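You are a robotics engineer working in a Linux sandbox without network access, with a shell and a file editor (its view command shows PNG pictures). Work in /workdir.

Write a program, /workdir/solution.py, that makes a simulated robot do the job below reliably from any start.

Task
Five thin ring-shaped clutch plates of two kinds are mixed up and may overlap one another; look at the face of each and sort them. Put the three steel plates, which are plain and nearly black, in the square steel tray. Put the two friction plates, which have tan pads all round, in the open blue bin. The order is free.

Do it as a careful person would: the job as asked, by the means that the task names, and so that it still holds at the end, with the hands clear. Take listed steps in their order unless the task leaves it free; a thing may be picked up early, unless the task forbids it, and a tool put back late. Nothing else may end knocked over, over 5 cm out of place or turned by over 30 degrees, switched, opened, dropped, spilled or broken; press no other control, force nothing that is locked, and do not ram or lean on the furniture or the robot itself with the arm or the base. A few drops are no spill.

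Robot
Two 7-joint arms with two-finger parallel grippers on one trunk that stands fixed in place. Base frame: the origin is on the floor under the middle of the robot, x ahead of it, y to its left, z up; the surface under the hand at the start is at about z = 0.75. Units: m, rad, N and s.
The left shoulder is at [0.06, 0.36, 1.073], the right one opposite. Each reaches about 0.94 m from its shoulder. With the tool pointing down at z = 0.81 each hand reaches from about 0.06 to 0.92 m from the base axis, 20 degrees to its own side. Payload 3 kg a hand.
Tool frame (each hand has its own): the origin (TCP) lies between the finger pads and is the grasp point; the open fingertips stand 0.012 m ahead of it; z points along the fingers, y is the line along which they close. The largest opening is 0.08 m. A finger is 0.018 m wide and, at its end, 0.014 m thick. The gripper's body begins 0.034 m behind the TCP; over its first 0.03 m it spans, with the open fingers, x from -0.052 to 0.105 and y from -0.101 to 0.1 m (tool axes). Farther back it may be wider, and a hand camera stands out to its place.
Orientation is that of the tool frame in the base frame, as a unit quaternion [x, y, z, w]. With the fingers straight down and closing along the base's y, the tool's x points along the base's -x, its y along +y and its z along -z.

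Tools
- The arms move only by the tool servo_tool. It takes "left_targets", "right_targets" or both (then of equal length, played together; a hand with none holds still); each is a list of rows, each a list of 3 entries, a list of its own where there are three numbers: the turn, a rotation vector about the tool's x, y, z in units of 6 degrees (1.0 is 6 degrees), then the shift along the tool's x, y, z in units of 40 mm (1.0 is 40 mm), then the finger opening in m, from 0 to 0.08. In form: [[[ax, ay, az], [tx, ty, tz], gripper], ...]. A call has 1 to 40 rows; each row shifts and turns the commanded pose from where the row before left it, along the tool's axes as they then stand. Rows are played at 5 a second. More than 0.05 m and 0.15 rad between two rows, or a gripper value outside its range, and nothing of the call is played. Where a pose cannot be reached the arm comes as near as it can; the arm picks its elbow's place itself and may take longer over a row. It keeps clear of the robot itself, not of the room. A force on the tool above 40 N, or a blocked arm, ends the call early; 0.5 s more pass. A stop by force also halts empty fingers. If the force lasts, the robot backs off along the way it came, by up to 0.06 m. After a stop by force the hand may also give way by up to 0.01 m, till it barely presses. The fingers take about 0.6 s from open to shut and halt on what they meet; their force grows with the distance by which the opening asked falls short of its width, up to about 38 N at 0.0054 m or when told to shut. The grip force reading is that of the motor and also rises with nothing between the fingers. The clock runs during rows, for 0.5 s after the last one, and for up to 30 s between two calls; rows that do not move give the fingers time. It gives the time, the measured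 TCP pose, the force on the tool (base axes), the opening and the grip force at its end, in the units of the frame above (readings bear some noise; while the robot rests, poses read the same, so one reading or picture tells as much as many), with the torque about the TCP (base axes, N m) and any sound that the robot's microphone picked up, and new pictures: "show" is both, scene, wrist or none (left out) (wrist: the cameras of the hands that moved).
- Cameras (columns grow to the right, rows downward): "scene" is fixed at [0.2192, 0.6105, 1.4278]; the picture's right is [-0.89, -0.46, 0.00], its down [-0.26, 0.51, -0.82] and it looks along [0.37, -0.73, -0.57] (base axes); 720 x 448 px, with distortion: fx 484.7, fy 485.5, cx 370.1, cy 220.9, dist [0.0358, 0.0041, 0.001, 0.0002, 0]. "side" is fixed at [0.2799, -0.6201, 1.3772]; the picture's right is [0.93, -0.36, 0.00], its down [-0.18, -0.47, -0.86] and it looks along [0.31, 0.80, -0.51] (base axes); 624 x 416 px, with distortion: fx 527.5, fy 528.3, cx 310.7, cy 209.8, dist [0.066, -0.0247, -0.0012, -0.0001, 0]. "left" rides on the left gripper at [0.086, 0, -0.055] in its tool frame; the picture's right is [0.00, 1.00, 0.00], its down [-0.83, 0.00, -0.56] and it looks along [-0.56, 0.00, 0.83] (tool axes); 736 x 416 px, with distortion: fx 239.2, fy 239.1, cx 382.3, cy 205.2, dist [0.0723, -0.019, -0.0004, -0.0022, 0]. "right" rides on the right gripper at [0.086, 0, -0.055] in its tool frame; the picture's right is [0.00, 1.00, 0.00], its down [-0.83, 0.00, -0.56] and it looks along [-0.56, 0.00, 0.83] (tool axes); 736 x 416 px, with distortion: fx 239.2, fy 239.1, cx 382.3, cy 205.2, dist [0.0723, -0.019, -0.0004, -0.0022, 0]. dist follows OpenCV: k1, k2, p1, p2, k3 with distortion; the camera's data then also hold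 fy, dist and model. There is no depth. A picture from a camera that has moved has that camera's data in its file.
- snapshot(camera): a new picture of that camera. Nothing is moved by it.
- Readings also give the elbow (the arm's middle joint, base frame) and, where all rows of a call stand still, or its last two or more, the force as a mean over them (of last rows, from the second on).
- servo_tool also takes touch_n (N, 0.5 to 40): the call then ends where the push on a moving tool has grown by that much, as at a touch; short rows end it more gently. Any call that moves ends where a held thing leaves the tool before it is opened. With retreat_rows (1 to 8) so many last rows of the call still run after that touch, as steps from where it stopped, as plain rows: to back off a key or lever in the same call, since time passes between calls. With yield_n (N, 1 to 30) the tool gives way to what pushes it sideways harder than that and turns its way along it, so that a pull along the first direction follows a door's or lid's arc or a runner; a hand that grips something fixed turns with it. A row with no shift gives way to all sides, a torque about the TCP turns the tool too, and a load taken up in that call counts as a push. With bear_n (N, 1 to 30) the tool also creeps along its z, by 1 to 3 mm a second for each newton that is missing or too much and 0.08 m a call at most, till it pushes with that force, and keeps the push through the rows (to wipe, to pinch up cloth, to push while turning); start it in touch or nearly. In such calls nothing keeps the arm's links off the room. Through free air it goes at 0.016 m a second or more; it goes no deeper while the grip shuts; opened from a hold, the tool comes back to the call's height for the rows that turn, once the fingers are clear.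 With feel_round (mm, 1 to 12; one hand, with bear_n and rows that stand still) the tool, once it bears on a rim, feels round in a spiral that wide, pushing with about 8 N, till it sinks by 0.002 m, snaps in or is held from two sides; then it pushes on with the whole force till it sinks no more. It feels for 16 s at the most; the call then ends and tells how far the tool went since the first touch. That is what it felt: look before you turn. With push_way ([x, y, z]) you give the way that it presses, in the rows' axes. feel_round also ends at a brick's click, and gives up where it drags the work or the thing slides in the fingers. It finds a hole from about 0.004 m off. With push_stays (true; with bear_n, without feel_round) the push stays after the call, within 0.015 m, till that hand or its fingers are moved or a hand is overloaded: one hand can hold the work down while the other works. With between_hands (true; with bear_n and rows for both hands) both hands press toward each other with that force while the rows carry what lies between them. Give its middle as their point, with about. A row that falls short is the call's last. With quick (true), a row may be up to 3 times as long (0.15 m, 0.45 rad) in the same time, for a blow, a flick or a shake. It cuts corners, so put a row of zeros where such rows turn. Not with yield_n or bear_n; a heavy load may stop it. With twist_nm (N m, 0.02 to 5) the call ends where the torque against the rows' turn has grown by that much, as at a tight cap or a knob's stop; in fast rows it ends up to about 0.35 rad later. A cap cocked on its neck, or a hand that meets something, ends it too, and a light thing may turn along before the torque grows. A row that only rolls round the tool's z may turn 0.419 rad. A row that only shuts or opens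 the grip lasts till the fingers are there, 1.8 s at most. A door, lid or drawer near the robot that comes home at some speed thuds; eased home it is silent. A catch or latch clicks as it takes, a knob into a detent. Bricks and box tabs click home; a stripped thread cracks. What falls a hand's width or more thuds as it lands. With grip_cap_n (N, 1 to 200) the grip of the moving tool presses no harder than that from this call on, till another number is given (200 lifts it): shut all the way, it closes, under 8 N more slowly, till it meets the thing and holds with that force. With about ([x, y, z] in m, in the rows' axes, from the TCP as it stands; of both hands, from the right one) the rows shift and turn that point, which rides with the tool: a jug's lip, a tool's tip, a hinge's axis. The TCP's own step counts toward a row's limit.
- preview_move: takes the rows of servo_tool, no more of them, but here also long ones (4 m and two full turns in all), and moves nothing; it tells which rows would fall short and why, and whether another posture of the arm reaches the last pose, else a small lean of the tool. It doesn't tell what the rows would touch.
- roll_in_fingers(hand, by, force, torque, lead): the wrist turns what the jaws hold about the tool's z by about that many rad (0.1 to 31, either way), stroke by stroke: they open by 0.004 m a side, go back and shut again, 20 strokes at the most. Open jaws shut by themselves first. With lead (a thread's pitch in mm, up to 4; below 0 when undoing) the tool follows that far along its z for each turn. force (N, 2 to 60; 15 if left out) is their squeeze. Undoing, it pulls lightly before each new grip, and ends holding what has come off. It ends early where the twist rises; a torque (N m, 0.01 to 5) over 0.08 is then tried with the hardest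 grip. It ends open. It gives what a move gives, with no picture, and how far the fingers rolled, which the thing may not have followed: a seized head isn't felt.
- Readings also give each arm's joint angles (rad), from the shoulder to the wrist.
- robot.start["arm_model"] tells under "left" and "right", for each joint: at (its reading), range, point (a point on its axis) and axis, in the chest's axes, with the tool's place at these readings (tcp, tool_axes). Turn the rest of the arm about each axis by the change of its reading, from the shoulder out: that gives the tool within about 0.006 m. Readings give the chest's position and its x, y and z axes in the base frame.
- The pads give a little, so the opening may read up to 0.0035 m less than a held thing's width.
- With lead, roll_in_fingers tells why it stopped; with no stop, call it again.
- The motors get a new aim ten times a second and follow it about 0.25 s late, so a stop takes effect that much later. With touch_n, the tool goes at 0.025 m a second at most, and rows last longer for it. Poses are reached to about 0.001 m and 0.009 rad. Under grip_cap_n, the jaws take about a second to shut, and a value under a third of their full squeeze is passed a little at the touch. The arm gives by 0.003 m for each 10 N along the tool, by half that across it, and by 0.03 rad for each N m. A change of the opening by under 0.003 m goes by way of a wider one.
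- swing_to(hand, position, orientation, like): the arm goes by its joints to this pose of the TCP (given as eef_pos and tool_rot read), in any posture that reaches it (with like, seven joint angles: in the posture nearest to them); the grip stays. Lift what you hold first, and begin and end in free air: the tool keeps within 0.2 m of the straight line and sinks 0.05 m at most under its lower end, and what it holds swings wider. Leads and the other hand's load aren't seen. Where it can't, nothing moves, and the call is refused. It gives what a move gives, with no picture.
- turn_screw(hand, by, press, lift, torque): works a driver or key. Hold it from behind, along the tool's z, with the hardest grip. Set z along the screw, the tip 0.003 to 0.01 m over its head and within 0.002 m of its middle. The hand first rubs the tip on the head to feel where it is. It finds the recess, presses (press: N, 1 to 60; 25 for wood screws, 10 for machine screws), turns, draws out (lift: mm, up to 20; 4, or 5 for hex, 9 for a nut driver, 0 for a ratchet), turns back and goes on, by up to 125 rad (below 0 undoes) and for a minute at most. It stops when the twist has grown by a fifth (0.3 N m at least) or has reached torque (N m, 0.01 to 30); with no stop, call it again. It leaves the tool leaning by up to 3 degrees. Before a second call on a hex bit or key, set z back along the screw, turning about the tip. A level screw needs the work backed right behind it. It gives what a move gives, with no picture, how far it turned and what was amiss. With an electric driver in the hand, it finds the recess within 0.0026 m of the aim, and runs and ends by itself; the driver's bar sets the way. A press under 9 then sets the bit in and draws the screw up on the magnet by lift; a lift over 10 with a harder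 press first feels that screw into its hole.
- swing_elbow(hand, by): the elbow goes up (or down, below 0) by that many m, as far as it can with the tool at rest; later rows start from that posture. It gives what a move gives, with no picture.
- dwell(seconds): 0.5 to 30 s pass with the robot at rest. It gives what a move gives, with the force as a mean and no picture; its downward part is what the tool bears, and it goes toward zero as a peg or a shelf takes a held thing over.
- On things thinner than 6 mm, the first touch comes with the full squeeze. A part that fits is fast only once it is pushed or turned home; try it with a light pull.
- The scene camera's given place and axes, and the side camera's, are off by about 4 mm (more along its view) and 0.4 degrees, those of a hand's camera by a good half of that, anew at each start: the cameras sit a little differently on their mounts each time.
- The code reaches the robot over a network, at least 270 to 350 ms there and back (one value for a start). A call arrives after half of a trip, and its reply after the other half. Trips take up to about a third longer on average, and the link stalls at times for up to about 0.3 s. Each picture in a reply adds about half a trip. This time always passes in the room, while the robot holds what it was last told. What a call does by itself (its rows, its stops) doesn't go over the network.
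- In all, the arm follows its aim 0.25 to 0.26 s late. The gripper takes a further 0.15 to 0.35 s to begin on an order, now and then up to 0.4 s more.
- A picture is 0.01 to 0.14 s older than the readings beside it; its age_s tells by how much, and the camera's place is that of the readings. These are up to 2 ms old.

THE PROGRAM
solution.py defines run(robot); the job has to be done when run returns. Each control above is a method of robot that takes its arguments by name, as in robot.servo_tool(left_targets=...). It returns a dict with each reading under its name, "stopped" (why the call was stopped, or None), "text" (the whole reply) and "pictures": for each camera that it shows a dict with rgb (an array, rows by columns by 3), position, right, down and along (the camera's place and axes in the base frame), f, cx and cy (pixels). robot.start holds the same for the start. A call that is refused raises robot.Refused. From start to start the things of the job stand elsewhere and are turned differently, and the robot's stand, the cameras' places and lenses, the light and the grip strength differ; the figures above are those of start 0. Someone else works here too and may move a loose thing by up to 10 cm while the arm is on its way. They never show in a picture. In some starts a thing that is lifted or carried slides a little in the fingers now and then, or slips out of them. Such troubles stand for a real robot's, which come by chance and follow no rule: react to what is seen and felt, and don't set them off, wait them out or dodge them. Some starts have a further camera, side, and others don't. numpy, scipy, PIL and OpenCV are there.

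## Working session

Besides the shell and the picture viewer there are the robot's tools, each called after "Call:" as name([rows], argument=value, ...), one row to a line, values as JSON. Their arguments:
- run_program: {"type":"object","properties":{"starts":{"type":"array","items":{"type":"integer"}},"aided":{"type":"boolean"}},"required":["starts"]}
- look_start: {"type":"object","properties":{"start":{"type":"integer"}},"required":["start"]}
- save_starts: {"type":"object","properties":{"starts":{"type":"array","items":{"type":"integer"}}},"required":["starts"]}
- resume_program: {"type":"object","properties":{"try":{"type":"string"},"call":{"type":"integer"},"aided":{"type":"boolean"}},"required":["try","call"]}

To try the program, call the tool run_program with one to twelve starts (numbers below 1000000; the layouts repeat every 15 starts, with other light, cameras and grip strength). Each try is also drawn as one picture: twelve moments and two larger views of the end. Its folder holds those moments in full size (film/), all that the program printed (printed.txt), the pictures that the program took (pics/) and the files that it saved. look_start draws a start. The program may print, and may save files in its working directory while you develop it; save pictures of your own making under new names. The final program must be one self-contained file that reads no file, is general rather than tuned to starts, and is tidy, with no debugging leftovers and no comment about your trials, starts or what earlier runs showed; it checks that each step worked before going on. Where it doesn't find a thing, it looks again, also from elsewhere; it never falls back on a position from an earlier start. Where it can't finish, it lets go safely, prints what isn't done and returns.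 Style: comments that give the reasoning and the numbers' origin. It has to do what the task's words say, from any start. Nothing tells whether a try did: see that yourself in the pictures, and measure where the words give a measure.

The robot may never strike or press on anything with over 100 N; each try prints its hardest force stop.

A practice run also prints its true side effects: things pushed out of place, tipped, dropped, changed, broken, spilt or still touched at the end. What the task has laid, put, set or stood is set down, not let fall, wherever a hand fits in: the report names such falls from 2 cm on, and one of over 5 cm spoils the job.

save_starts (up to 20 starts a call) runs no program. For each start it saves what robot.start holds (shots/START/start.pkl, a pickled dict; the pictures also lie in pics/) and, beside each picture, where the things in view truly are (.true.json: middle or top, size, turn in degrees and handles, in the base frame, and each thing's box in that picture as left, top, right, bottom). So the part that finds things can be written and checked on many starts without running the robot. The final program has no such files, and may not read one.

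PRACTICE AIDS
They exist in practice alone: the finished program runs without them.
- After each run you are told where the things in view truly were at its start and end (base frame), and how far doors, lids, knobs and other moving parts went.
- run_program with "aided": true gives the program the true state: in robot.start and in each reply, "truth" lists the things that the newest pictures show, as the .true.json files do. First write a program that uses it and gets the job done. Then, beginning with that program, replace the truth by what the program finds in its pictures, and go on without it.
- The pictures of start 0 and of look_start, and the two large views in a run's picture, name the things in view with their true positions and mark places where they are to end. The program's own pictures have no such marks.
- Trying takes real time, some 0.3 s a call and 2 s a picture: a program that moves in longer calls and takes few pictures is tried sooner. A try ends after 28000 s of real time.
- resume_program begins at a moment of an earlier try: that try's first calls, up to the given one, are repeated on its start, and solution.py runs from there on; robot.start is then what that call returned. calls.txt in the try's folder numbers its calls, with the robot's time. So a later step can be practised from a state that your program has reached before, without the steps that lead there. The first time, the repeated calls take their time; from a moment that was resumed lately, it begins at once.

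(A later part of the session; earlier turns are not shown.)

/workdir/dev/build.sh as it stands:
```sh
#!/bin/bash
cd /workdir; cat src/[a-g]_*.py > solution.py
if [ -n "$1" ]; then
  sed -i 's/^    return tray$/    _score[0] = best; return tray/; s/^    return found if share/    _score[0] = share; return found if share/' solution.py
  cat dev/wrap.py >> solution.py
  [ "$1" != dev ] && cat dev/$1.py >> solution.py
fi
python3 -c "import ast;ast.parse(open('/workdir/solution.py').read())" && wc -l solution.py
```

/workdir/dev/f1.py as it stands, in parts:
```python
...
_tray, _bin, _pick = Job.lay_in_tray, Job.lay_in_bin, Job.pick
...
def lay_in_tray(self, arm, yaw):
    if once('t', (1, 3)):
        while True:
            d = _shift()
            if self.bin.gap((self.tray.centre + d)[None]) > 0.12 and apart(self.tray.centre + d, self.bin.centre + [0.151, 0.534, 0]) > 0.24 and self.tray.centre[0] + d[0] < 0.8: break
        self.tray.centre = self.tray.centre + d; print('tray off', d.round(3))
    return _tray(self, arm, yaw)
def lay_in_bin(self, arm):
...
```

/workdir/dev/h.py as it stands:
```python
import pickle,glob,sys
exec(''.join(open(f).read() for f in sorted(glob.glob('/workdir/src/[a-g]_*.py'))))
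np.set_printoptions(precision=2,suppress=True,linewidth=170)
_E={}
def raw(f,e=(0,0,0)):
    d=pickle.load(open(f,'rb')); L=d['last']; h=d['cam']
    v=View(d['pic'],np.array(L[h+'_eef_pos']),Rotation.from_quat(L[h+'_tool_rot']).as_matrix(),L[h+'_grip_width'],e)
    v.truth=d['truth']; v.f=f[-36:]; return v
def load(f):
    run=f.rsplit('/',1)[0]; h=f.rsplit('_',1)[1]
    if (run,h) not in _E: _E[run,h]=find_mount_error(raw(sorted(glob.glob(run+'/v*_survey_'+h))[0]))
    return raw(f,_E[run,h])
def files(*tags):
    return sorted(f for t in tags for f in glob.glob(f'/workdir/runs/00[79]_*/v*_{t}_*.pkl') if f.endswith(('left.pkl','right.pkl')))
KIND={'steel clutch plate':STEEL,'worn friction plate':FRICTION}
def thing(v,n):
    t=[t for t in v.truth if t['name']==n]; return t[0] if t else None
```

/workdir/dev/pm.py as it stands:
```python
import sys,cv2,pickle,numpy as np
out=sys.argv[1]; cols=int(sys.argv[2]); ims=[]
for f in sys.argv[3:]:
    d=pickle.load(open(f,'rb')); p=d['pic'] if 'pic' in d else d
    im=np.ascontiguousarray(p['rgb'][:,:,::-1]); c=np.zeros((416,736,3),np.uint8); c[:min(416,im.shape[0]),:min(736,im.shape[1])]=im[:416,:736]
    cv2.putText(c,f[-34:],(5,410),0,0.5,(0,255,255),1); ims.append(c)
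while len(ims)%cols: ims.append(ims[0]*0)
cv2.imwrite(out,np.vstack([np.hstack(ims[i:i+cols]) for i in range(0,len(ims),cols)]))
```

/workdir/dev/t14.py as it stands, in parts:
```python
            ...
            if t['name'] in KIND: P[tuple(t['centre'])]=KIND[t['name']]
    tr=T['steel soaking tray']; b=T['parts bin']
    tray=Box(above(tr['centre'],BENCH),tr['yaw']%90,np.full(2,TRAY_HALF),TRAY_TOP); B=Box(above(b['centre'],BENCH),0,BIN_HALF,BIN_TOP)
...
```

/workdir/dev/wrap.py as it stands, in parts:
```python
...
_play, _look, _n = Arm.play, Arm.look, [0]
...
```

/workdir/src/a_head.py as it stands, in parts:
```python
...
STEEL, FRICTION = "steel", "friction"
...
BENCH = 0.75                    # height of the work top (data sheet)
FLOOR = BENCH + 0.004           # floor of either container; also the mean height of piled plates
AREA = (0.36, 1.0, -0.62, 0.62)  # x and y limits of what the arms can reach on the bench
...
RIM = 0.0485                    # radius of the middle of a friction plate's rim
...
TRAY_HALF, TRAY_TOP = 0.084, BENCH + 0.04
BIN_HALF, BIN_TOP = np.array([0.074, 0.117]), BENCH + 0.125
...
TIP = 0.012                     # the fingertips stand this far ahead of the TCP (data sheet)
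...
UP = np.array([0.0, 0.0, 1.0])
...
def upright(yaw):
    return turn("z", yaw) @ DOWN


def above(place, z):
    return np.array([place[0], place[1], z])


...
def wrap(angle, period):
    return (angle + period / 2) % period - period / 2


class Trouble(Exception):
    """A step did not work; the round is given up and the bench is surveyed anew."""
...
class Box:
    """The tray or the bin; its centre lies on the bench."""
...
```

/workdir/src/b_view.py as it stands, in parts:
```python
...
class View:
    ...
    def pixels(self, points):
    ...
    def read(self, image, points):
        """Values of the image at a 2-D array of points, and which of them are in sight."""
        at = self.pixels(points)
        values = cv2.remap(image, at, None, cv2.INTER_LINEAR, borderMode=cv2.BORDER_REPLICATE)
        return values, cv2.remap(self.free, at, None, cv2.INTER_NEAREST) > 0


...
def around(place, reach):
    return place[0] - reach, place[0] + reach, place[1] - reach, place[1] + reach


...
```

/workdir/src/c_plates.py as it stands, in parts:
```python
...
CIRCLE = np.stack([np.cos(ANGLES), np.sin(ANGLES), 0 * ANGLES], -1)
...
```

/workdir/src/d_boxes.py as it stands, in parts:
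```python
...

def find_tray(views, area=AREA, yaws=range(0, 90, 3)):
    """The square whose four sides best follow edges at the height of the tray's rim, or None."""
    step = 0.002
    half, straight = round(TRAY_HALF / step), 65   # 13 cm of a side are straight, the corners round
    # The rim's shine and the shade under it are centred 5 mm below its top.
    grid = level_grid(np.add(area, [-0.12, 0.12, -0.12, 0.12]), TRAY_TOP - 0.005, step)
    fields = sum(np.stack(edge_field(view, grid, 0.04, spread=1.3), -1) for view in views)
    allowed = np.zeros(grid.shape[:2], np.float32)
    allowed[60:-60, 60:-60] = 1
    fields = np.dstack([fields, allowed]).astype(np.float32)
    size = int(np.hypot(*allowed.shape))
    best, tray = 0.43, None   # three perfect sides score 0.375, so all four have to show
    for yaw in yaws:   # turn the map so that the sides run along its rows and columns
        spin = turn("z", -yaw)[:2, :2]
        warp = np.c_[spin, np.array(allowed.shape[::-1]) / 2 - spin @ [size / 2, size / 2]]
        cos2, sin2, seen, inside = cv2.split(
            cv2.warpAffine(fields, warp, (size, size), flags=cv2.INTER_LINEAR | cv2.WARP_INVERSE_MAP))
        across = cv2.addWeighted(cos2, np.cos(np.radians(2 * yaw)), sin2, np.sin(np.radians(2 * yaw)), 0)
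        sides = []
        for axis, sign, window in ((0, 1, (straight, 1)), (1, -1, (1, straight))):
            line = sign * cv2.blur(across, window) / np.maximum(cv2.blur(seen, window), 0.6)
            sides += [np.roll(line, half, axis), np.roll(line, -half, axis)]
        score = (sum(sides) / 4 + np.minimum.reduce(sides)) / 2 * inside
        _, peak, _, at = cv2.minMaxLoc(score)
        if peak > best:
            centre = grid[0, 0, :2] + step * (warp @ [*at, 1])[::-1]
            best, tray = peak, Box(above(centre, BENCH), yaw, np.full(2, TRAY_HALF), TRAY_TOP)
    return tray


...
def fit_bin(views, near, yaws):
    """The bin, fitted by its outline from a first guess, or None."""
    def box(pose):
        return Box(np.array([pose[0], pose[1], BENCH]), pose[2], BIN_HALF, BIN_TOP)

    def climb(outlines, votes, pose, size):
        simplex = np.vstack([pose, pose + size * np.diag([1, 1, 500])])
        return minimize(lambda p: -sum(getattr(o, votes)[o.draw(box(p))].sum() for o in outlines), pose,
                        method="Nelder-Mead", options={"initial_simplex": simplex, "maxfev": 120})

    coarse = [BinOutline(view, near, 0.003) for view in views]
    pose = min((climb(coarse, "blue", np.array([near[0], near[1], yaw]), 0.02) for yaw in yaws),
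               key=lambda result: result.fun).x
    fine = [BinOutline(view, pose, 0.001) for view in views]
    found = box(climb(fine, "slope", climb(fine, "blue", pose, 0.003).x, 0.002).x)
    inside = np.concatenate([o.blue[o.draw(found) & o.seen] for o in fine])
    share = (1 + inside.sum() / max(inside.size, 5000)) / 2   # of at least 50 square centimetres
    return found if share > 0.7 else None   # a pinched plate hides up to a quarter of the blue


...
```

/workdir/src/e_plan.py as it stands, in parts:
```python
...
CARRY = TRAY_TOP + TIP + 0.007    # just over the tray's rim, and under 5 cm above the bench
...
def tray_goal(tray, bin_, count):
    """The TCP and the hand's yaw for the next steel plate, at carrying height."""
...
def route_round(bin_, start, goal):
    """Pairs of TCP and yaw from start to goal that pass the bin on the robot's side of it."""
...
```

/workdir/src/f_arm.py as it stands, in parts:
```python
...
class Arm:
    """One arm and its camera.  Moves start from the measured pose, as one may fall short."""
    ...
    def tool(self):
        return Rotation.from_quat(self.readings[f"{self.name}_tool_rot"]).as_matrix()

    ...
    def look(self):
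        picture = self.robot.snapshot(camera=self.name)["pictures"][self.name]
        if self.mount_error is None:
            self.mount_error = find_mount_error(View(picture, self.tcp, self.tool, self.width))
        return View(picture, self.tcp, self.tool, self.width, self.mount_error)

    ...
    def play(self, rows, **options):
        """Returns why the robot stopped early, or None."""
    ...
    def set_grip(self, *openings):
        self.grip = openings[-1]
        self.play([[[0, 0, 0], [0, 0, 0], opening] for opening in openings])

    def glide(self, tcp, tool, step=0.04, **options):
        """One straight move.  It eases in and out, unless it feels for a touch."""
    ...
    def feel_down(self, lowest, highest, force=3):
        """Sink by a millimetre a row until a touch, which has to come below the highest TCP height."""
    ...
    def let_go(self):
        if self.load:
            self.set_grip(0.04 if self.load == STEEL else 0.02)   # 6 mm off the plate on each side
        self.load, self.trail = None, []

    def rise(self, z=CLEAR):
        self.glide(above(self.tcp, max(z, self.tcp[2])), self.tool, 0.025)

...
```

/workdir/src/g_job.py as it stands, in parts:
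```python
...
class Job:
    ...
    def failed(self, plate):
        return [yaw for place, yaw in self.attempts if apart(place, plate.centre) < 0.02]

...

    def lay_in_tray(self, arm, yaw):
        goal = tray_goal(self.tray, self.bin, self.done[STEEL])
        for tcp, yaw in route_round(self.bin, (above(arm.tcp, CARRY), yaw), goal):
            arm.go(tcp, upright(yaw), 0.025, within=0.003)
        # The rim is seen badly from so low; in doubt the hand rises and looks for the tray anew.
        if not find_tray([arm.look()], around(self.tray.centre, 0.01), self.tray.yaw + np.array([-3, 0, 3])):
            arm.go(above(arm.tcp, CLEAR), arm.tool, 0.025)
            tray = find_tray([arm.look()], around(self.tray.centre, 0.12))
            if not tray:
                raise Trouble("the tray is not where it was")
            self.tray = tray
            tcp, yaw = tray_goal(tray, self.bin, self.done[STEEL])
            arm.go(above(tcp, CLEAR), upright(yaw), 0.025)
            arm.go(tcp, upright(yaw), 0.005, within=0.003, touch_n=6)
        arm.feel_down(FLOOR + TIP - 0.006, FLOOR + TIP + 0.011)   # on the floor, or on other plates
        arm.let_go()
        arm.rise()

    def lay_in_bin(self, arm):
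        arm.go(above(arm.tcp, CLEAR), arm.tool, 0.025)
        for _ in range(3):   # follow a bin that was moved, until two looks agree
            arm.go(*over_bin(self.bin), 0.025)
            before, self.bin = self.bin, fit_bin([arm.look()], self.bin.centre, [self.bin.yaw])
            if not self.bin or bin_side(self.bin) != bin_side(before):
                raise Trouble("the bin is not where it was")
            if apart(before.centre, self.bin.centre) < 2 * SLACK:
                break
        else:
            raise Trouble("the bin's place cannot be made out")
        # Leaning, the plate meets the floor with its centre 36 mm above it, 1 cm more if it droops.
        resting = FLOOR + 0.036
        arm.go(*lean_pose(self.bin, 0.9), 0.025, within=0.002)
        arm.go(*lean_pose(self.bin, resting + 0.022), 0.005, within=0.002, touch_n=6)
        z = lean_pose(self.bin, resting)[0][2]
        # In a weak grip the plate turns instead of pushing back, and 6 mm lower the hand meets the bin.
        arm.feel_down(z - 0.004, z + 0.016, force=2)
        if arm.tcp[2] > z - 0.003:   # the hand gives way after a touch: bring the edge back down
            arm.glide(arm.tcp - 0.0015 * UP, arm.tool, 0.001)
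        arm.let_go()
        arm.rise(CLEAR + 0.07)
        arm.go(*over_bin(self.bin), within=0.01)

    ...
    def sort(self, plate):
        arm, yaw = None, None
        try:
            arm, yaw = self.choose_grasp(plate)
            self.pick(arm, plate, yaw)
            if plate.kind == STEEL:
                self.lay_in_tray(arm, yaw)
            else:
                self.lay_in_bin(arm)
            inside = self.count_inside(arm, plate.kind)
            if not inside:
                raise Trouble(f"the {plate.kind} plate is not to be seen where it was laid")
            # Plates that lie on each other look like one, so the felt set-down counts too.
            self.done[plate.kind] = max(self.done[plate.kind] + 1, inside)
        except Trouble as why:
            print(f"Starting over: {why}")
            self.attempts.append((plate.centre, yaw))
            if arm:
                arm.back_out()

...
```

View /workdir/runs/016_start5/film.png

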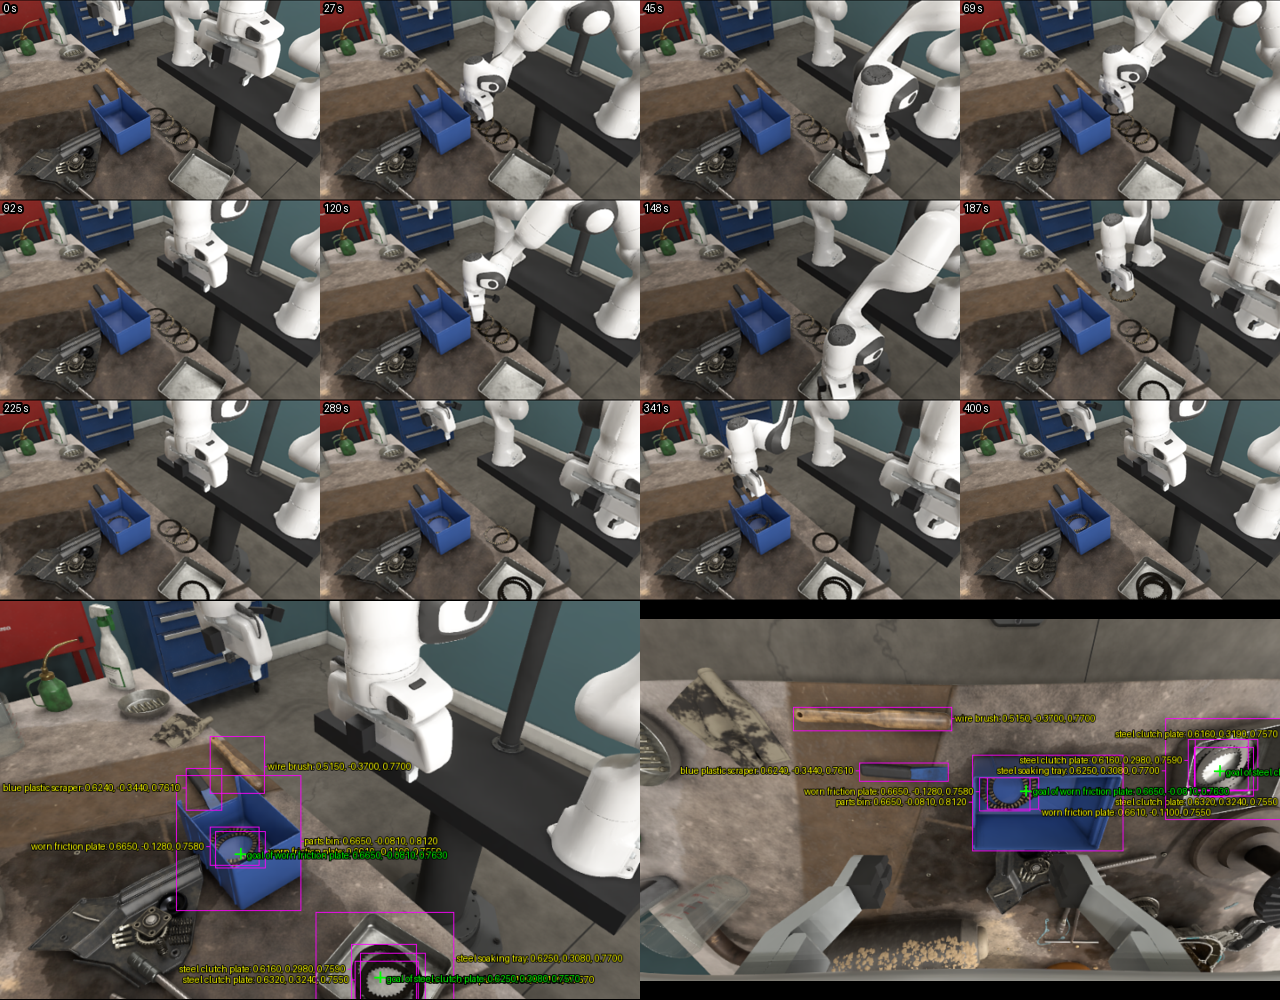

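```bash
cd /workdir && python3 - <<'E'
import pickle,glob
for f in sorted(glob.glob('runs/016_start5/v*.pkl'))[:9]:
    d=pickle.load(open(f,'rb')); t=[t for t in d['truth'] if 'tray' in t['name']]
    print(f[-24:],d['last']['clock'],[(x['centre'],x['yaw']) for x in t])
E
cat runs/016_start5/printed.txt | head; sed -n 1,24p runs/016_start5/log.txt | cut -c1-140;  grep -A9 "layinbin" runs/016_start5/log.txt | cut -c1-170 | tail -14; d=runs/016_start5; python3 dev/pm.py /tmp/a.png 2 $d/v00* $d/v04* $d/v05* $d/v06*
```

```text
art5/v00_survey_left.pkl 3.5 [([0.574, 0.3, 0.77], 14.0)]
rt5/v01_survey_right.pkl 3.5 [([0.574, 0.3, 0.77], 14.0)]
start5/v02_pick_left.pkl 13.8 [([0.574, 0.3, 0.77], 14.0)]
start5/v03_pick_left.pkl 18.4 [([0.574, 0.3, 0.77], 14.0)]
5/v04_layintray_left.pkl 39.8 [([0.574, 0.3, 0.77], 14.0)]
5/v05_layintray_left.pkl 42.5 [([0.574, 0.3, 0.77], 14.0)]
art5/v06_survey_left.pkl 85.8 [([0.624, 0.308, 0.77], 13.0)]
rt5/v07_survey_right.pkl 85.8 [([0.624, 0.308, 0.77], 13.0)]
start5/v08_pick_left.pkl 94.9 [([0.624, 0.308, 0.77], 13.0)]
tray off [-0.094  0.03   0.   ]
Starting over: the left hand met something on its way down
plate off [-0.004  0.048  0.   ]
Starting over: the steel plate is not where it was
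bin off [-0.059  0.033  0.   ]
tray off [ 0.024 -0.043  0.   ]
bin off [ 0.022 -0.086  0.   ]
The steel plates are in the tray.
The friction plates are in the bin.
1.7 survey r 5 [ 0.5502 -0.1996  1.1205] w 0.0799 f 0.1 F [0.9, -0.7, -0.1] 
3.5 survey l 5 [0.5497 0.2002 1.1193] w 0.0801 f 0.0 F [0.8, -1.6, -0.3] 
LOOK 0 survey
LOOK 1 survey
   find_plates s(0.501,-0.058)0.85 f(0.501,-0.009)0.82 s(0.501,0.042)0.66 f(0.501,0.091)0.79 s(0.500,0.141)0.59
   find_plates s(0.498,-0.061)0.79 f(0.498,-0.010)0.80 s(0.498,0.039)0.71 f(0.498,0.090)0.80 s(0.498,0.137)0.87
   find_tray (array([0.5729, 0.2992]), 15.0, 0.83)
   fit_bin (array([ 0.666 , -0.0807]), -0.0, 0.96)
   covered 0.77
   covered 0.0
   covered 1.12
   covered 0.94
   covered 1.0
   grasp_yaws [0, -15, 30, -30, 15]
10.7 park r 8 [ 0.5003 -0.4191  1.1182] w 0.0799 f 0.0 F [0.2, -0.5, -0.3] 
13.8 pick l 10 [ 0.5318 -0.0566  0.9603] w 0.0801 f 0.0 F [0.1, 0.1, 0.5] 
LOOK 2 pick
   find_plates s(0.500,-0.060)0.70 f(0.500,-0.010)0.85
   fit_bin (array([ 0.6678, -0.081 ]), -0.4, 0.98)
16.5 pick l 5 [ 0.4994 -0.0613  0.9199] w 0.036 f 0.1 F [0.3, 0.0, -0.4] 
18.4 pick l 5 [ 0.501  -0.0597  0.8295] w 0.036 f 0.0 F [0.3, 1.9, 0.5] 
LOOK 3 pick
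   find_plates s(0.501,-0.059)0.76 f(0.501,-0.010)0.75
21.9 pick l 11 [ 0.4998 -0.0604  0.7754] w 0.036 f 0.0 F [-0.4, -0.6, 0.6] 
318.6 lay_in_bin r 7 [ 0.6582 -0.1284  0.922 ] w 0.0102 f 35.6 F [0.7, -0.1, 0.0] 
LOOK 34 layinbin
   fit_bin (array([ 0.6649, -0.0812]), 360.4, 0.77)
320.1 lay_in_bin r 1 [ 0.6607 -0.1406  0.9204] w 0.0102 f 36.2 F [-0.7, -0.3, 0.7] 
LOOK 35 layinbin
   fit_bin (array([ 0.6651, -0.0815]), 360.1, 0.77)
323.4 lay_in_bin r 9 [ 0.6688 -0.1356  0.9391] w 0.0102 f 35.9 F [0.8, -0.6, -0.6] 
327.9 lay_in_bin r 18 [ 0.6672 -0.1356  0.8519] w 0.0102 f 35.7 F [-0.5, -0.1, -0.8] 
332.9 feel_down r 27 [ 0.6676 -0.1351  0.8326] w 0.0102 f 35.9 F [-0.4, 0.5, -0.1] stopped in row 21 (right hand): the force on the tool changed by as much as was asked; 
334.1 lay_in_bin r 2 [ 0.6671 -0.1356  0.8324] w 0.0102 f 35.7 F [-0.1, 0.0, -0.6] 
335.6 set_grip r 1 [ 0.6671 -0.1356  0.8324] w 0.0202 f 0.0 F [-0.2, 0.0, 0.2] 
338.2 rise r 9 [ 0.6679 -0.1351  0.9895] w 0.0202 f 0.1 F [-1.1, 0.3, 0.2] 
340.8 lay_in_bin r 9 [ 0.6591 -0.1429  0.9207] w 0.0202 f 0.0 F [-0.8, 1.5, 0.8] 
LOOK 36 countinside
```

View /tmp/a.png

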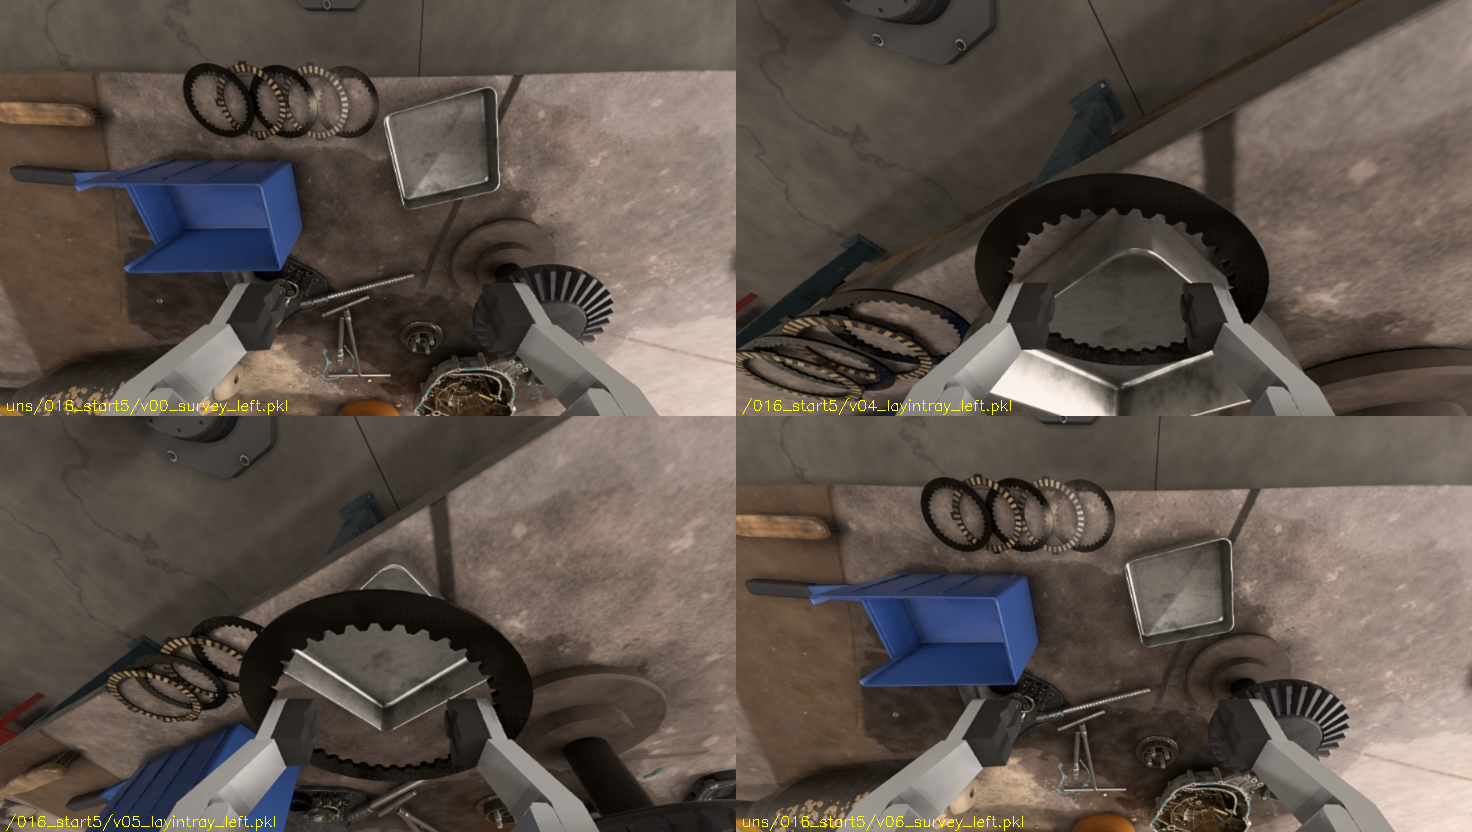

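```bash
cd /workdir && grep -E "fit_bin|LOOK.*layinbin|feel_down r|grasp_yaws" runs/016_start3/log.txt | grep -A3 -E "layinbin" | cut -c1-150; cat > dev/truth.py <<'E'
import json,re
def layout(s):
    T={}
    for f in glob.glob(f'/workdir/shots/{s%15}/pics/*.true.json'):
        d=json.load(open(f)); d=d if isinstance(d,list) else d.get('things',d)
        for t in d: T.setdefault(t['name'],t)
    tr=T['steel soaking tray']; b=T['parts bin']
    return Box(above(tr['centre'],BENCH),tr['yaw']%90,np.full(2,TRAY_HALF),TRAY_TOP),Box(above(b['centre'],BENCH),0,BIN_HALF,BIN_TOP)
def num(f): return int(re.search(r'start(\d+)',f).group(1))
src=open('/workdir/src/d_boxes.py').read().replace("best, tray = 0.43, None","best, tray = 0.0, None").replace("    return tray\n","    return tray,best\n").replace("    return found if share > 0.7 else None","    return found,share")
exec(src)
def hide(v,centre,r0,r1):
    m=np.zeros_like(v.free)
    for r,c in ((r1,1),(r0,0)):
        cv2.fillPoly(m,[v.pixels(v.tcp+(centre+r*CIRCLE[::6])@v.tool.T).astype(np.int32)],c)
    v.free=v.free*(1-m)
E
cat > dev/t15.py <<'E'
exec(open('/workdir/dev/h.py').read()); exec(open('/workdir/dev/truth.py').read())
rng=np.random.default_rng(0); R={0:[],1:[]}; S={0:[],1:[]}
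for f in sorted(glob.glob('/workdir/runs/01[45]_*/v*_layintray_*.pkl')):
    tray,_=layout(num(f))
    offs=[(rng.uniform(0.02,0.1),rng.uniform(0,6.28),rng.uniform(-10,10)) for _ in range(3)]
    for m in (0,1):
        v=load(f)
        if m: hide(v,np.array([0,0,0.011]),0.037,0.057)
        R[m].append(find_tray([v],around(tray.centre+[0.003,0.002,0],0.01),tray.yaw+np.array([-3,0,3]))[1])
        for r,a,y in offs: S[m].append(find_tray([v],around(tray.centre+r*np.array([np.cos(a),np.sin(a),0]),0.01),tray.yaw+y+np.array([-3,0,3]))[1])
for m in (0,1): print(m,'true',np.percentile(R[m],[0,5,25,50]),'shifted',np.percentile(S[m],[50,75,90,97,100]))
B={0:[],1:[]}
for f in sorted(glob.glob('/workdir/runs/01[45]_*/v*_layinbin_*.pkl')):
    _,b=layout(num(f))
    for m in (0,1):
        v=load(f)
        if m: hide(v,np.array([0,RIM,0.01]),0.04,0.059)
        g,sh=fit_bin([v],b.centre+[0.004,0.003,0],[0]); B[m].append([*(1000*(g.centre-b.centre)[:2]),wrap(g.yaw,360),sh])
for m in (0,1): print(m); print(np.percentile(B[m],[0,50,100],axis=0))
E
time python3 dev/t15.py
```

```text
LOOK 23 layinbin
   fit_bin (None, None, 0.52)
   fit_bin (array([ 0.7162, -0.0819]), -0.6, 0.93)
   grasp_yaws [-15, 15, 0, -30, -45]
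--
LOOK 28 layinbin
   fit_bin (array([ 0.7169, -0.0808]), -0.3, 0.8)
LOOK 29 layinbin
   fit_bin (array([ 0.7163, -0.0813]), -0.1, 0.77)
289.4 feel_down r 28 [ 0.7188 -0.1351  0.8313] w 0.0104 f 28.7 F [0.3, -0.2, 0.1] stopped in row 24 (right hand): the force on the tool changed by as 
   fit_bin (array([ 0.7166, -0.0818]), -0.9, 0.92)
--
LOOK 42 layinbin
   fit_bin (array([ 0.7164, -0.0803]), 359.4, 0.78)
419.3 feel_down r 27 [ 0.7178 -0.1342  0.8263] w 0.0 f 20.5 F [-0.7, -0.3, 0.9] stopped in row 27 (right hand): the held thing left the tool; the comm
   fit_bin (array([ 0.7168, -0.082 ]), 359.4, 0.91)
0 true [0.43 0.45 0.52 0.62] shifted [0.05 0.18 0.26 0.38 0.53]
1 true [0.42 0.43 0.49 0.56] shifted [0.03 0.14 0.21 0.29 0.47]
0
[[-1.06 -1.88 -0.62  0.76]
 [ 0.46 -0.07  0.13  0.78]
 [ 2.61  1.1   0.89  0.83]]
1
[[-1.21 -2.52 -0.41  0.91]
 [ 0.54 -0.15  0.13  0.94]
 [ 2.62  1.11  0.72  0.97]]
real	0m19.811s
user	0m18.157s
sys	0m1.835s
```

```bash
cd /workdir && python3 - <<'E'
s=open('src/g_job.py').read()
i=s.index("    def lay_in_tray"); j=s.index("    def lay_in_bin")
s=s[:i]+'''    def lay_in_tray(self, arm, yaw, first_try):
        goal = tray_goal(self.tray, self.bin, self.done[STEEL])
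        for tcp, yaw in route_round(self.bin, (above(arm.tcp, CARRY), yaw), goal):
            arm.go(tcp, upright(yaw), 0.025, within=0.003)
        # From so low, part of the rim is hidden, so less of it is asked for, and glare must
        # not bar a second try.  Under a plate that misses the tray, its rim is felt as well.
        if first_try and not find_tray([arm.look()], around(self.tray.centre, 0.01),
                                       self.tray.yaw + np.array([-3, 0, 3]), least=0.3):
            raise Trouble("the tray is not where it was")
        arm.feel_down(FLOOR + TIP - 0.006, FLOOR + TIP + 0.011)   # on the floor, or on other plates
        arm.let_go()
        arm.rise()

'''+s[j:]
s=s.replace("self.lay_in_tray(arm, yaw)","self.lay_in_tray(arm, yaw, not self.failed(plate))")
s=s.replace('''        if arm.tcp[2] > z - 0.003:   # the hand gives way after a touch: bring the edge back down
            arm.glide(arm.tcp - 0.0015 * UP, arm.tool, 0.001)
''','''        # The hand gives way after a touch; the edge has to rest on the floor as the fingers open.
        arm.glide(above(arm.tcp, max(arm.tcp[2] - 0.0025, z - 0.005)), arm.tool, 0.001)
''')
open('src/g_job.py','w').write(s)

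s=open('src/f_arm.py').read()
s=s.replace('''        self.play([[[0, 0, 0], [0, 0, 0], opening] for opening in openings])
''','''        for _ in range(3):   # a fingertip that scrapes the bench can set off a stop, which halts it
            if not self.play([[[0, 0, 0], [0, 0, 0], opening] for opening in openings]):
                return
''')
open('src/f_arm.py','w').write(s)

s=open('src/d_boxes.py').read()
s=s.replace("def find_tray(views, area=AREA, yaws=range(0, 90, 3)):","def find_tray(views, area=AREA, yaws=range(0, 90, 3), least=0.43):")
s=s.replace('''rim, or None."""''','''rim, or None.

    Three perfect sides score 0.375, so for the usual least score all four have to show.
    """''')
s=s.replace("    best, tray = 0.43, None   # three perfect sides score 0.375, so all four have to show\n","    best, tray = least, None\n")
s=s.replace("share > 0.7 else","share > 2 / 3 else")
open('src/d_boxes.py','w').write(s)
s=open('dev/truth.py').read()
s=s.replace('"best, tray = 0.43, None"','"best, tray = least, None"').replace("share > 0.7 else","share > 2 / 3 else")
open('dev/truth.py','w').write(s)
s=open('dev/f1.py').read()
s=s.replace("def lay_in_tray(self, arm, yaw):","def lay_in_tray(self, arm, yaw, ft):").replace("return _tray(self, arm, yaw)","return _tray(self, arm, yaw, ft)")
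open('dev/f1.py','w').write(s)
E
cat > dev/f2.py <<'E'

# ---- fault injection: the harness opens the fingers part of the way through a carrying move
_go, _run, _rng, _left = Arm.go, run, [None], {STEEL: 1, FRICTION: 2}
def go(self, tcp, tool, *a, **k):
    far = np.linalg.norm(tcp - self.tcp)
    if self.load and _left[self.load] and far > 0.08 and _rng[0].random() < 0.45 and self.tool[2, 2] < -0.99:
        _left[self.load] -= 1; s = _rng[0].uniform(0.1, 0.9); keep = self.grip
        self.glide(self.tcp + s * (tcp - self.tcp), self.tool, 0.025)
        print('DROP', self.load, self.tcp.round(3))
        _play(self, [[[0, 0, 0], [0, 0, 0], 0.044 if self.load == STEEL else 0.016]] * 3)
        _play(self, [[[0, 0, 0], [0, 0, 0], keep]])
    return _go(self, tcp, tool, *a, **k)
Arm.go = go
def run(robot):
    _rng[0] = np.random.default_rng(int(1e4 * abs(robot.start['left_eef_pos'][0] + robot.start['right_eef_pos'][2]))); _run(robot)
E
dev/build.sh f2
```

```text
887 solution.py
```

Call:
run_program(starts=[1,2,4,8,10,12], aided=true)

```text
start 1: the program ran to its end; ended at 404 s after 203 calls; force stops 0; side effects: friction plate was dropped, not set down; worn friction plate was let fall 16 cm into its place; picture: runs/017_start1/film.png
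truly, at the start (base frame, m): steel clutch plate middle [0.499, -0.16, 0.754], turned -90.0 degrees; steel soaking tray middle [0.687, 0.078, 0.77], turned -180.0 degrees; worn friction plate middle [0.499, -0.11, 0.754], turned -90.0 degrees; parts bin middle [0.665, -0.181, 0.812], turned 0.0 degrees; steel clutch plate middle [0.499, -0.06, 0.754], turned -90.0 degrees; worn friction plate middle [0.499, -0.01, 0.753], turned -90.0 degrees; steel clutch plate middle [0.499, 0.04, 0.751], turned -90.0 degrees; wire brush middle [0.515, -0.47, 0.77], turned 88.0 degrees; blue plastic scraper middle [0.624, -0.444, 0.761], turned 85.0 degrees
truly, at the end (base frame, m): steel clutch plate middle [0.694, 0.089, 0.755], turned -45.0 degrees; steel soaking tray middle [0.687, 0.078, 0.77], turned -180.0 degrees; worn friction plate middle [0.666, -0.173, 0.755], turned -86.0 degrees; parts bin middle [0.665, -0.181, 0.812], turned 0.0 degrees; steel clutch plate middle [0.673, 0.088, 0.757], turned -137.0 degrees; worn friction plate middle [0.659, -0.21, 0.758], turned -56.0 degrees; steel clutch plate middle [0.673, 0.065, 0.759], turned -135.0 degrees; low round stool middle [0.816, 0.353, 0.833], turned -90.0 degrees; wire brush middle [0.515, -0.47, 0.77], turned 88.0 degrees
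DROP steel [ 0.5   -0.128  0.81 ]
Starting over: the steel plate is not in the fingers
DROP friction [ 0.624 -0.224  0.92 ]
Starting over: the friction plate is not in the fingers
DROP friction [ 0.499 -0.059  0.877]
Starting over: the friction plate is not in the fingers
The steel plates are in the tray.
The friction plates are in the bin.

start 2: the program ran to its end; ended at 435 s after 211 calls; force stops 0; side effects: none; picture: runs/017_start2/film.png
truly, at the start (base frame, m): steel clutch plate middle [0.499, -0.11, 0.754], turned -90.0 degrees; steel soaking tray middle [0.72, 0.167, 0.77], turned -97.0 degrees; worn friction plate middle [0.499, -0.06, 0.754], turned -90.0 degrees; parts bin middle [0.665, -0.131, 0.812], turned 0.0 degrees; steel clutch plate middle [0.499, -0.01, 0.754], turned -90.0 degrees; worn friction plate middle [0.499, 0.04, 0.753], turned -90.0 degrees; steel clutch plate middle [0.499, 0.09, 0.751], turned -90.0 degrees; wire brush middle [0.515, -0.42, 0.77], turned 88.0 degrees; blue plastic scraper middle [0.624, -0.394, 0.761], turned 85.0 degrees
truly, at the end (base frame, m): steel clutch plate middle [0.712, 0.18, 0.755], turned -60.0 degrees; steel soaking tray middle [0.72, 0.167, 0.77], turned -97.0 degrees; worn friction plate middle [0.662, -0.163, 0.755], turned -79.0 degrees; parts bin middle [0.665, -0.131, 0.812], turned 0.0 degrees; steel clutch plate middle [0.709, 0.16, 0.757], turned -150.0 degrees; worn friction plate middle [0.659, -0.152, 0.758], turned -98.0 degrees; steel clutch plate middle [0.729, 0.156, 0.759], turned -135.0 degrees; wire brush middle [0.515, -0.42, 0.77], turned 88.0 degrees; blue plastic scraper middle [0.624, -0.394, 0.761], turned 85.0 degrees; low round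 stool middle [0.815, 0.403, 0.833], turned -90.0 degrees
DROP steel [0.536 0.181 0.809]
Starting over: the steel plate is not in the fingers
DROP friction [ 0.5   -0.008  0.886]
Starting over: the friction plate is not in the fingers
DROP friction [0.501 0.    0.844]
Starting over: the friction plate is not in the fingers
The steel plates are in the tray.
The friction plates are in the bin.

start 4: the program ran to its end; ended at 439 s after 217 calls; force stops 0; side effects: friction plate on the floor; friction plate was dropped, not set down; friction plate was dropped, not set down; worn friction plate was let fall 13 cm into its place; worn friction plate was let fall 75 cm into its place; picture: runs/017_start4/film.png
truly, at the start (base frame, m): steel clutch plate middle [0.499, -0.06, 0.754], turned -90.0 degrees; steel soaking tray middle [0.716, 0.198, 0.77], turned 19.0 degrees; worn friction plate middle [0.499, -0.01, 0.754], turned -90.0 degrees; parts bin middle [0.665, -0.081, 0.812], turned 0.0 degrees; steel clutch plate middle [0.499, 0.04, 0.754], turned -90.0 degrees; worn friction plate middle [0.499, 0.09, 0.753], turned -90.0 degrees; steel clutch plate middle [0.499, 0.14, 0.751], turned -90.0 degrees; wire brush middle [0.515, -0.37, 0.77], turned 88.0 degrees; blue plastic scraper middle [0.624, -0.344, 0.761], turned 85.0 degrees
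truly, at the end (base frame, m): steel clutch plate middle [0.721, 0.214, 0.755], turned -105.0 degrees; steel soaking tray middle [0.716, 0.198, 0.77], turned 19.0 degrees; worn friction plate middle [0.672, -0.075, 0.755], turned -107.0 degrees; parts bin middle [0.665, -0.081, 0.812], turned 0.0 degrees; steel clutch plate middle [0.702, 0.205, 0.757], turned -120.0 degrees; worn friction plate middle [0.314, 0.141, 0.001], turned -101.0 degrees; steel clutch plate middle [0.708, 0.185, 0.759], turned -119.0 degrees; wire brush middle [0.515, -0.37, 0.77], turned 88.0 degrees; blue plastic scraper middle [0.624, -0.344, 0.761], turned 85.0 degrees; oily grey rag middle [0.54, -0.65, 0.758], its own corners [[0.601, -0.573, 0.751], [0.635, -0.662, 0.751], [0.511, -0.756, 0.751], [0.451, -0.639, 0.749]], 72% lying open; low round stool middle [0.816, 0.453, 0.833], turned -90.0 degrees
DROP friction [ 0.524 -0.07   0.92 ]
Starting over: the friction plate is not in the fingers
DROP friction [ 0.6   -0.111  0.92 ]
Starting over: the friction plate is not in the fingers
Starting over: stopped in row 5 (right hand): the held thing left the tool; the commanded pose is now the measured one
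DROP steel [0.563 0.184 0.81 ]
Starting over: the steel plate is not in the fingers
The steel plates are in the tray.
Not done: 1 friction plate(s) not seen in the bin.

start 8: the program ran to its end; ended at 169 s after 80 calls; force stops 0; side effects: friction plate on the floor; picture: runs/017_start8/film.png
truly, at the start (base frame, m): steel clutch plate middle [0.499, -0.06, 0.754], turned -90.0 degrees; steel soaking tray middle [0.554, 0.335, 0.77], turned 69.0 degrees; worn friction plate middle [0.499, -0.01, 0.754], turned -90.0 degrees; parts bin middle [0.665, -0.081, 0.812], turned 0.0 degrees; steel clutch plate middle [0.499, 0.04, 0.754], turned -90.0 degrees; worn friction plate middle [0.499, 0.09, 0.753], turned -90.0 degrees; steel clutch plate middle [0.499, 0.14, 0.751], turned -90.0 degrees; low round stool middle [0.816, 0.453, 0.833], turned -90.0 degrees
truly, at the end (base frame, m): steel clutch plate middle [0.552, 0.368, 0.765], turned -97.0 degrees; steel soaking tray middle [0.554, 0.335, 0.77], turned 69.0 degrees; worn friction plate middle [-0.689, -2.335, 0.001], turned -155.0 degrees; parts bin middle [0.665, -0.081, 0.812], turned 0.0 degrees; steel clutch plate middle [0.571, 0.299, 0.775], turned -55.0 degrees; worn friction plate middle [0.548, 0.301, 0.774], turned -87.0 degrees; steel clutch plate middle [0.548, 0.349, 0.755], turned -91.0 degrees; wire brush middle [0.515, -0.37, 0.77], turned 88.0 degrees; blue plastic scraper middle [0.624, -0.344, 0.761], turned 85.0 degrees; oily grey rag middle [0.54, -0.65, 0.758], its own corners [[0.601, -0.573, 0.751], [0.635, -0.662, 0.751], [0.511, -0.756, 0.751], [0.451, -0.639, 0.749]], 72% lying open; low round stool middle [0.816, 0.453, 0.833], turned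 -90.0 degrees
DROP steel [0.501 0.136 0.807]
Starting over: the steel plate is not in the fingers
Not done: 1 steel plate(s) not seen in the tray.
Not done: 2 friction plate(s) not seen in the bin.

start 10: the program ran to its end; ended at 365 s after 165 calls; force stops 0; side effects: none; picture: runs/017_start10/film.png
truly, at the start (base frame, m): steel clutch plate middle [0.549, -0.16, 0.754], turned -90.0 degrees; steel soaking tray middle [0.622, 0.233, 0.77], turned 42.0 degrees; worn friction plate middle [0.549, -0.11, 0.754], turned -90.0 degrees; parts bin middle [0.715, -0.181, 0.812], turned 0.0 degrees; steel clutch plate middle [0.549, -0.06, 0.754], turned -90.0 degrees; worn friction plate middle [0.549, -0.01, 0.753], turned -90.0 degrees; steel clutch plate middle [0.549, 0.04, 0.751], turned -90.0 degrees; wire brush middle [0.565, -0.47, 0.77], turned 88.0 degrees; blue plastic scraper middle [0.674, -0.444, 0.761], turned 85.0 degrees
truly, at the end (base frame, m): steel clutch plate middle [0.624, 0.246, 0.755], turned -119.0 degrees; steel soaking tray middle [0.622, 0.233, 0.77], turned 42.0 degrees; worn friction plate middle [0.711, -0.204, 0.755], turned -81.0 degrees; parts bin middle [0.715, -0.181, 0.812], turned 0.0 degrees; steel clutch plate middle [0.607, 0.233, 0.757], turned -89.0 degrees; worn friction plate middle [0.714, -0.219, 0.758], turned -78.0 degrees; steel clutch plate middle [0.624, 0.216, 0.759], turned -90.0 degrees; wire brush middle [0.565, -0.47, 0.77], turned 88.0 degrees
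DROP steel [0.546 0.083 0.81 ]
Starting over: the steel plate is not in the fingers
The steel plates are in the tray.
The friction plates are in the bin.

start 12: the program ran to its end; ended at 451 s after 218 calls; force stops 0; side effects: friction plate was dropped, not set down; friction plate was dropped, not set down; worn friction plate was let fall 15 cm into its place; worn friction plate was let fall 10 cm into its place; picture: runs/017_start12/film.png
truly, at the start (base frame, m): steel clutch plate middle [0.549, -0.11, 0.754], turned -90.0 degrees; steel soaking tray middle [0.723, 0.154, 0.77], turned 174.0 degrees; worn friction plate middle [0.549, -0.06, 0.754], turned -90.0 degrees; parts bin middle [0.715, -0.131, 0.812], turned 0.0 degrees; steel clutch plate middle [0.549, -0.01, 0.754], turned -90.0 degrees; worn friction plate middle [0.549, 0.04, 0.753], turned -90.0 degrees; steel clutch plate middle [0.549, 0.09, 0.751], turned -90.0 degrees; low round stool middle [0.866, 0.403, 0.833], turned -90.0 degrees; wire brush middle [0.565, -0.42, 0.77], turned 88.0 degrees
truly, at the end (base frame, m): steel clutch plate middle [0.712, 0.167, 0.755], turned -45.0 degrees; steel soaking tray middle [0.722, 0.155, 0.77], turned 174.0 degrees; worn friction plate middle [0.708, -0.107, 0.755], turned -93.0 degrees; parts bin middle [0.716, -0.131, 0.812], turned 0.0 degrees; steel clutch plate middle [0.706, 0.144, 0.757], turned -151.0 degrees; worn friction plate middle [0.713, -0.076, 0.758], turned -35.0 degrees; steel clutch plate middle [0.731, 0.141, 0.759], turned -135.0 degrees; wire brush middle [0.565, -0.42, 0.77], turned 88.0 degrees; blue plastic scraper middle [0.674, -0.394, 0.761], turned 85.0 degrees
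DROP steel [ 0.548 -0.068  0.812]
Starting over: the steel plate is not in the fingers
DROP friction [ 0.652 -0.164  0.921]
Starting over: the friction plate is not in the fingers
DROP friction [ 0.548 -0.008  0.839]
Starting over: the friction plate is not in the fingers
Starting over: stopped in row 11 (right hand): the held thing left the tool; the commanded pose is now the measured one
The steel plates are in the tray.
The friction plates are in the bin.
```

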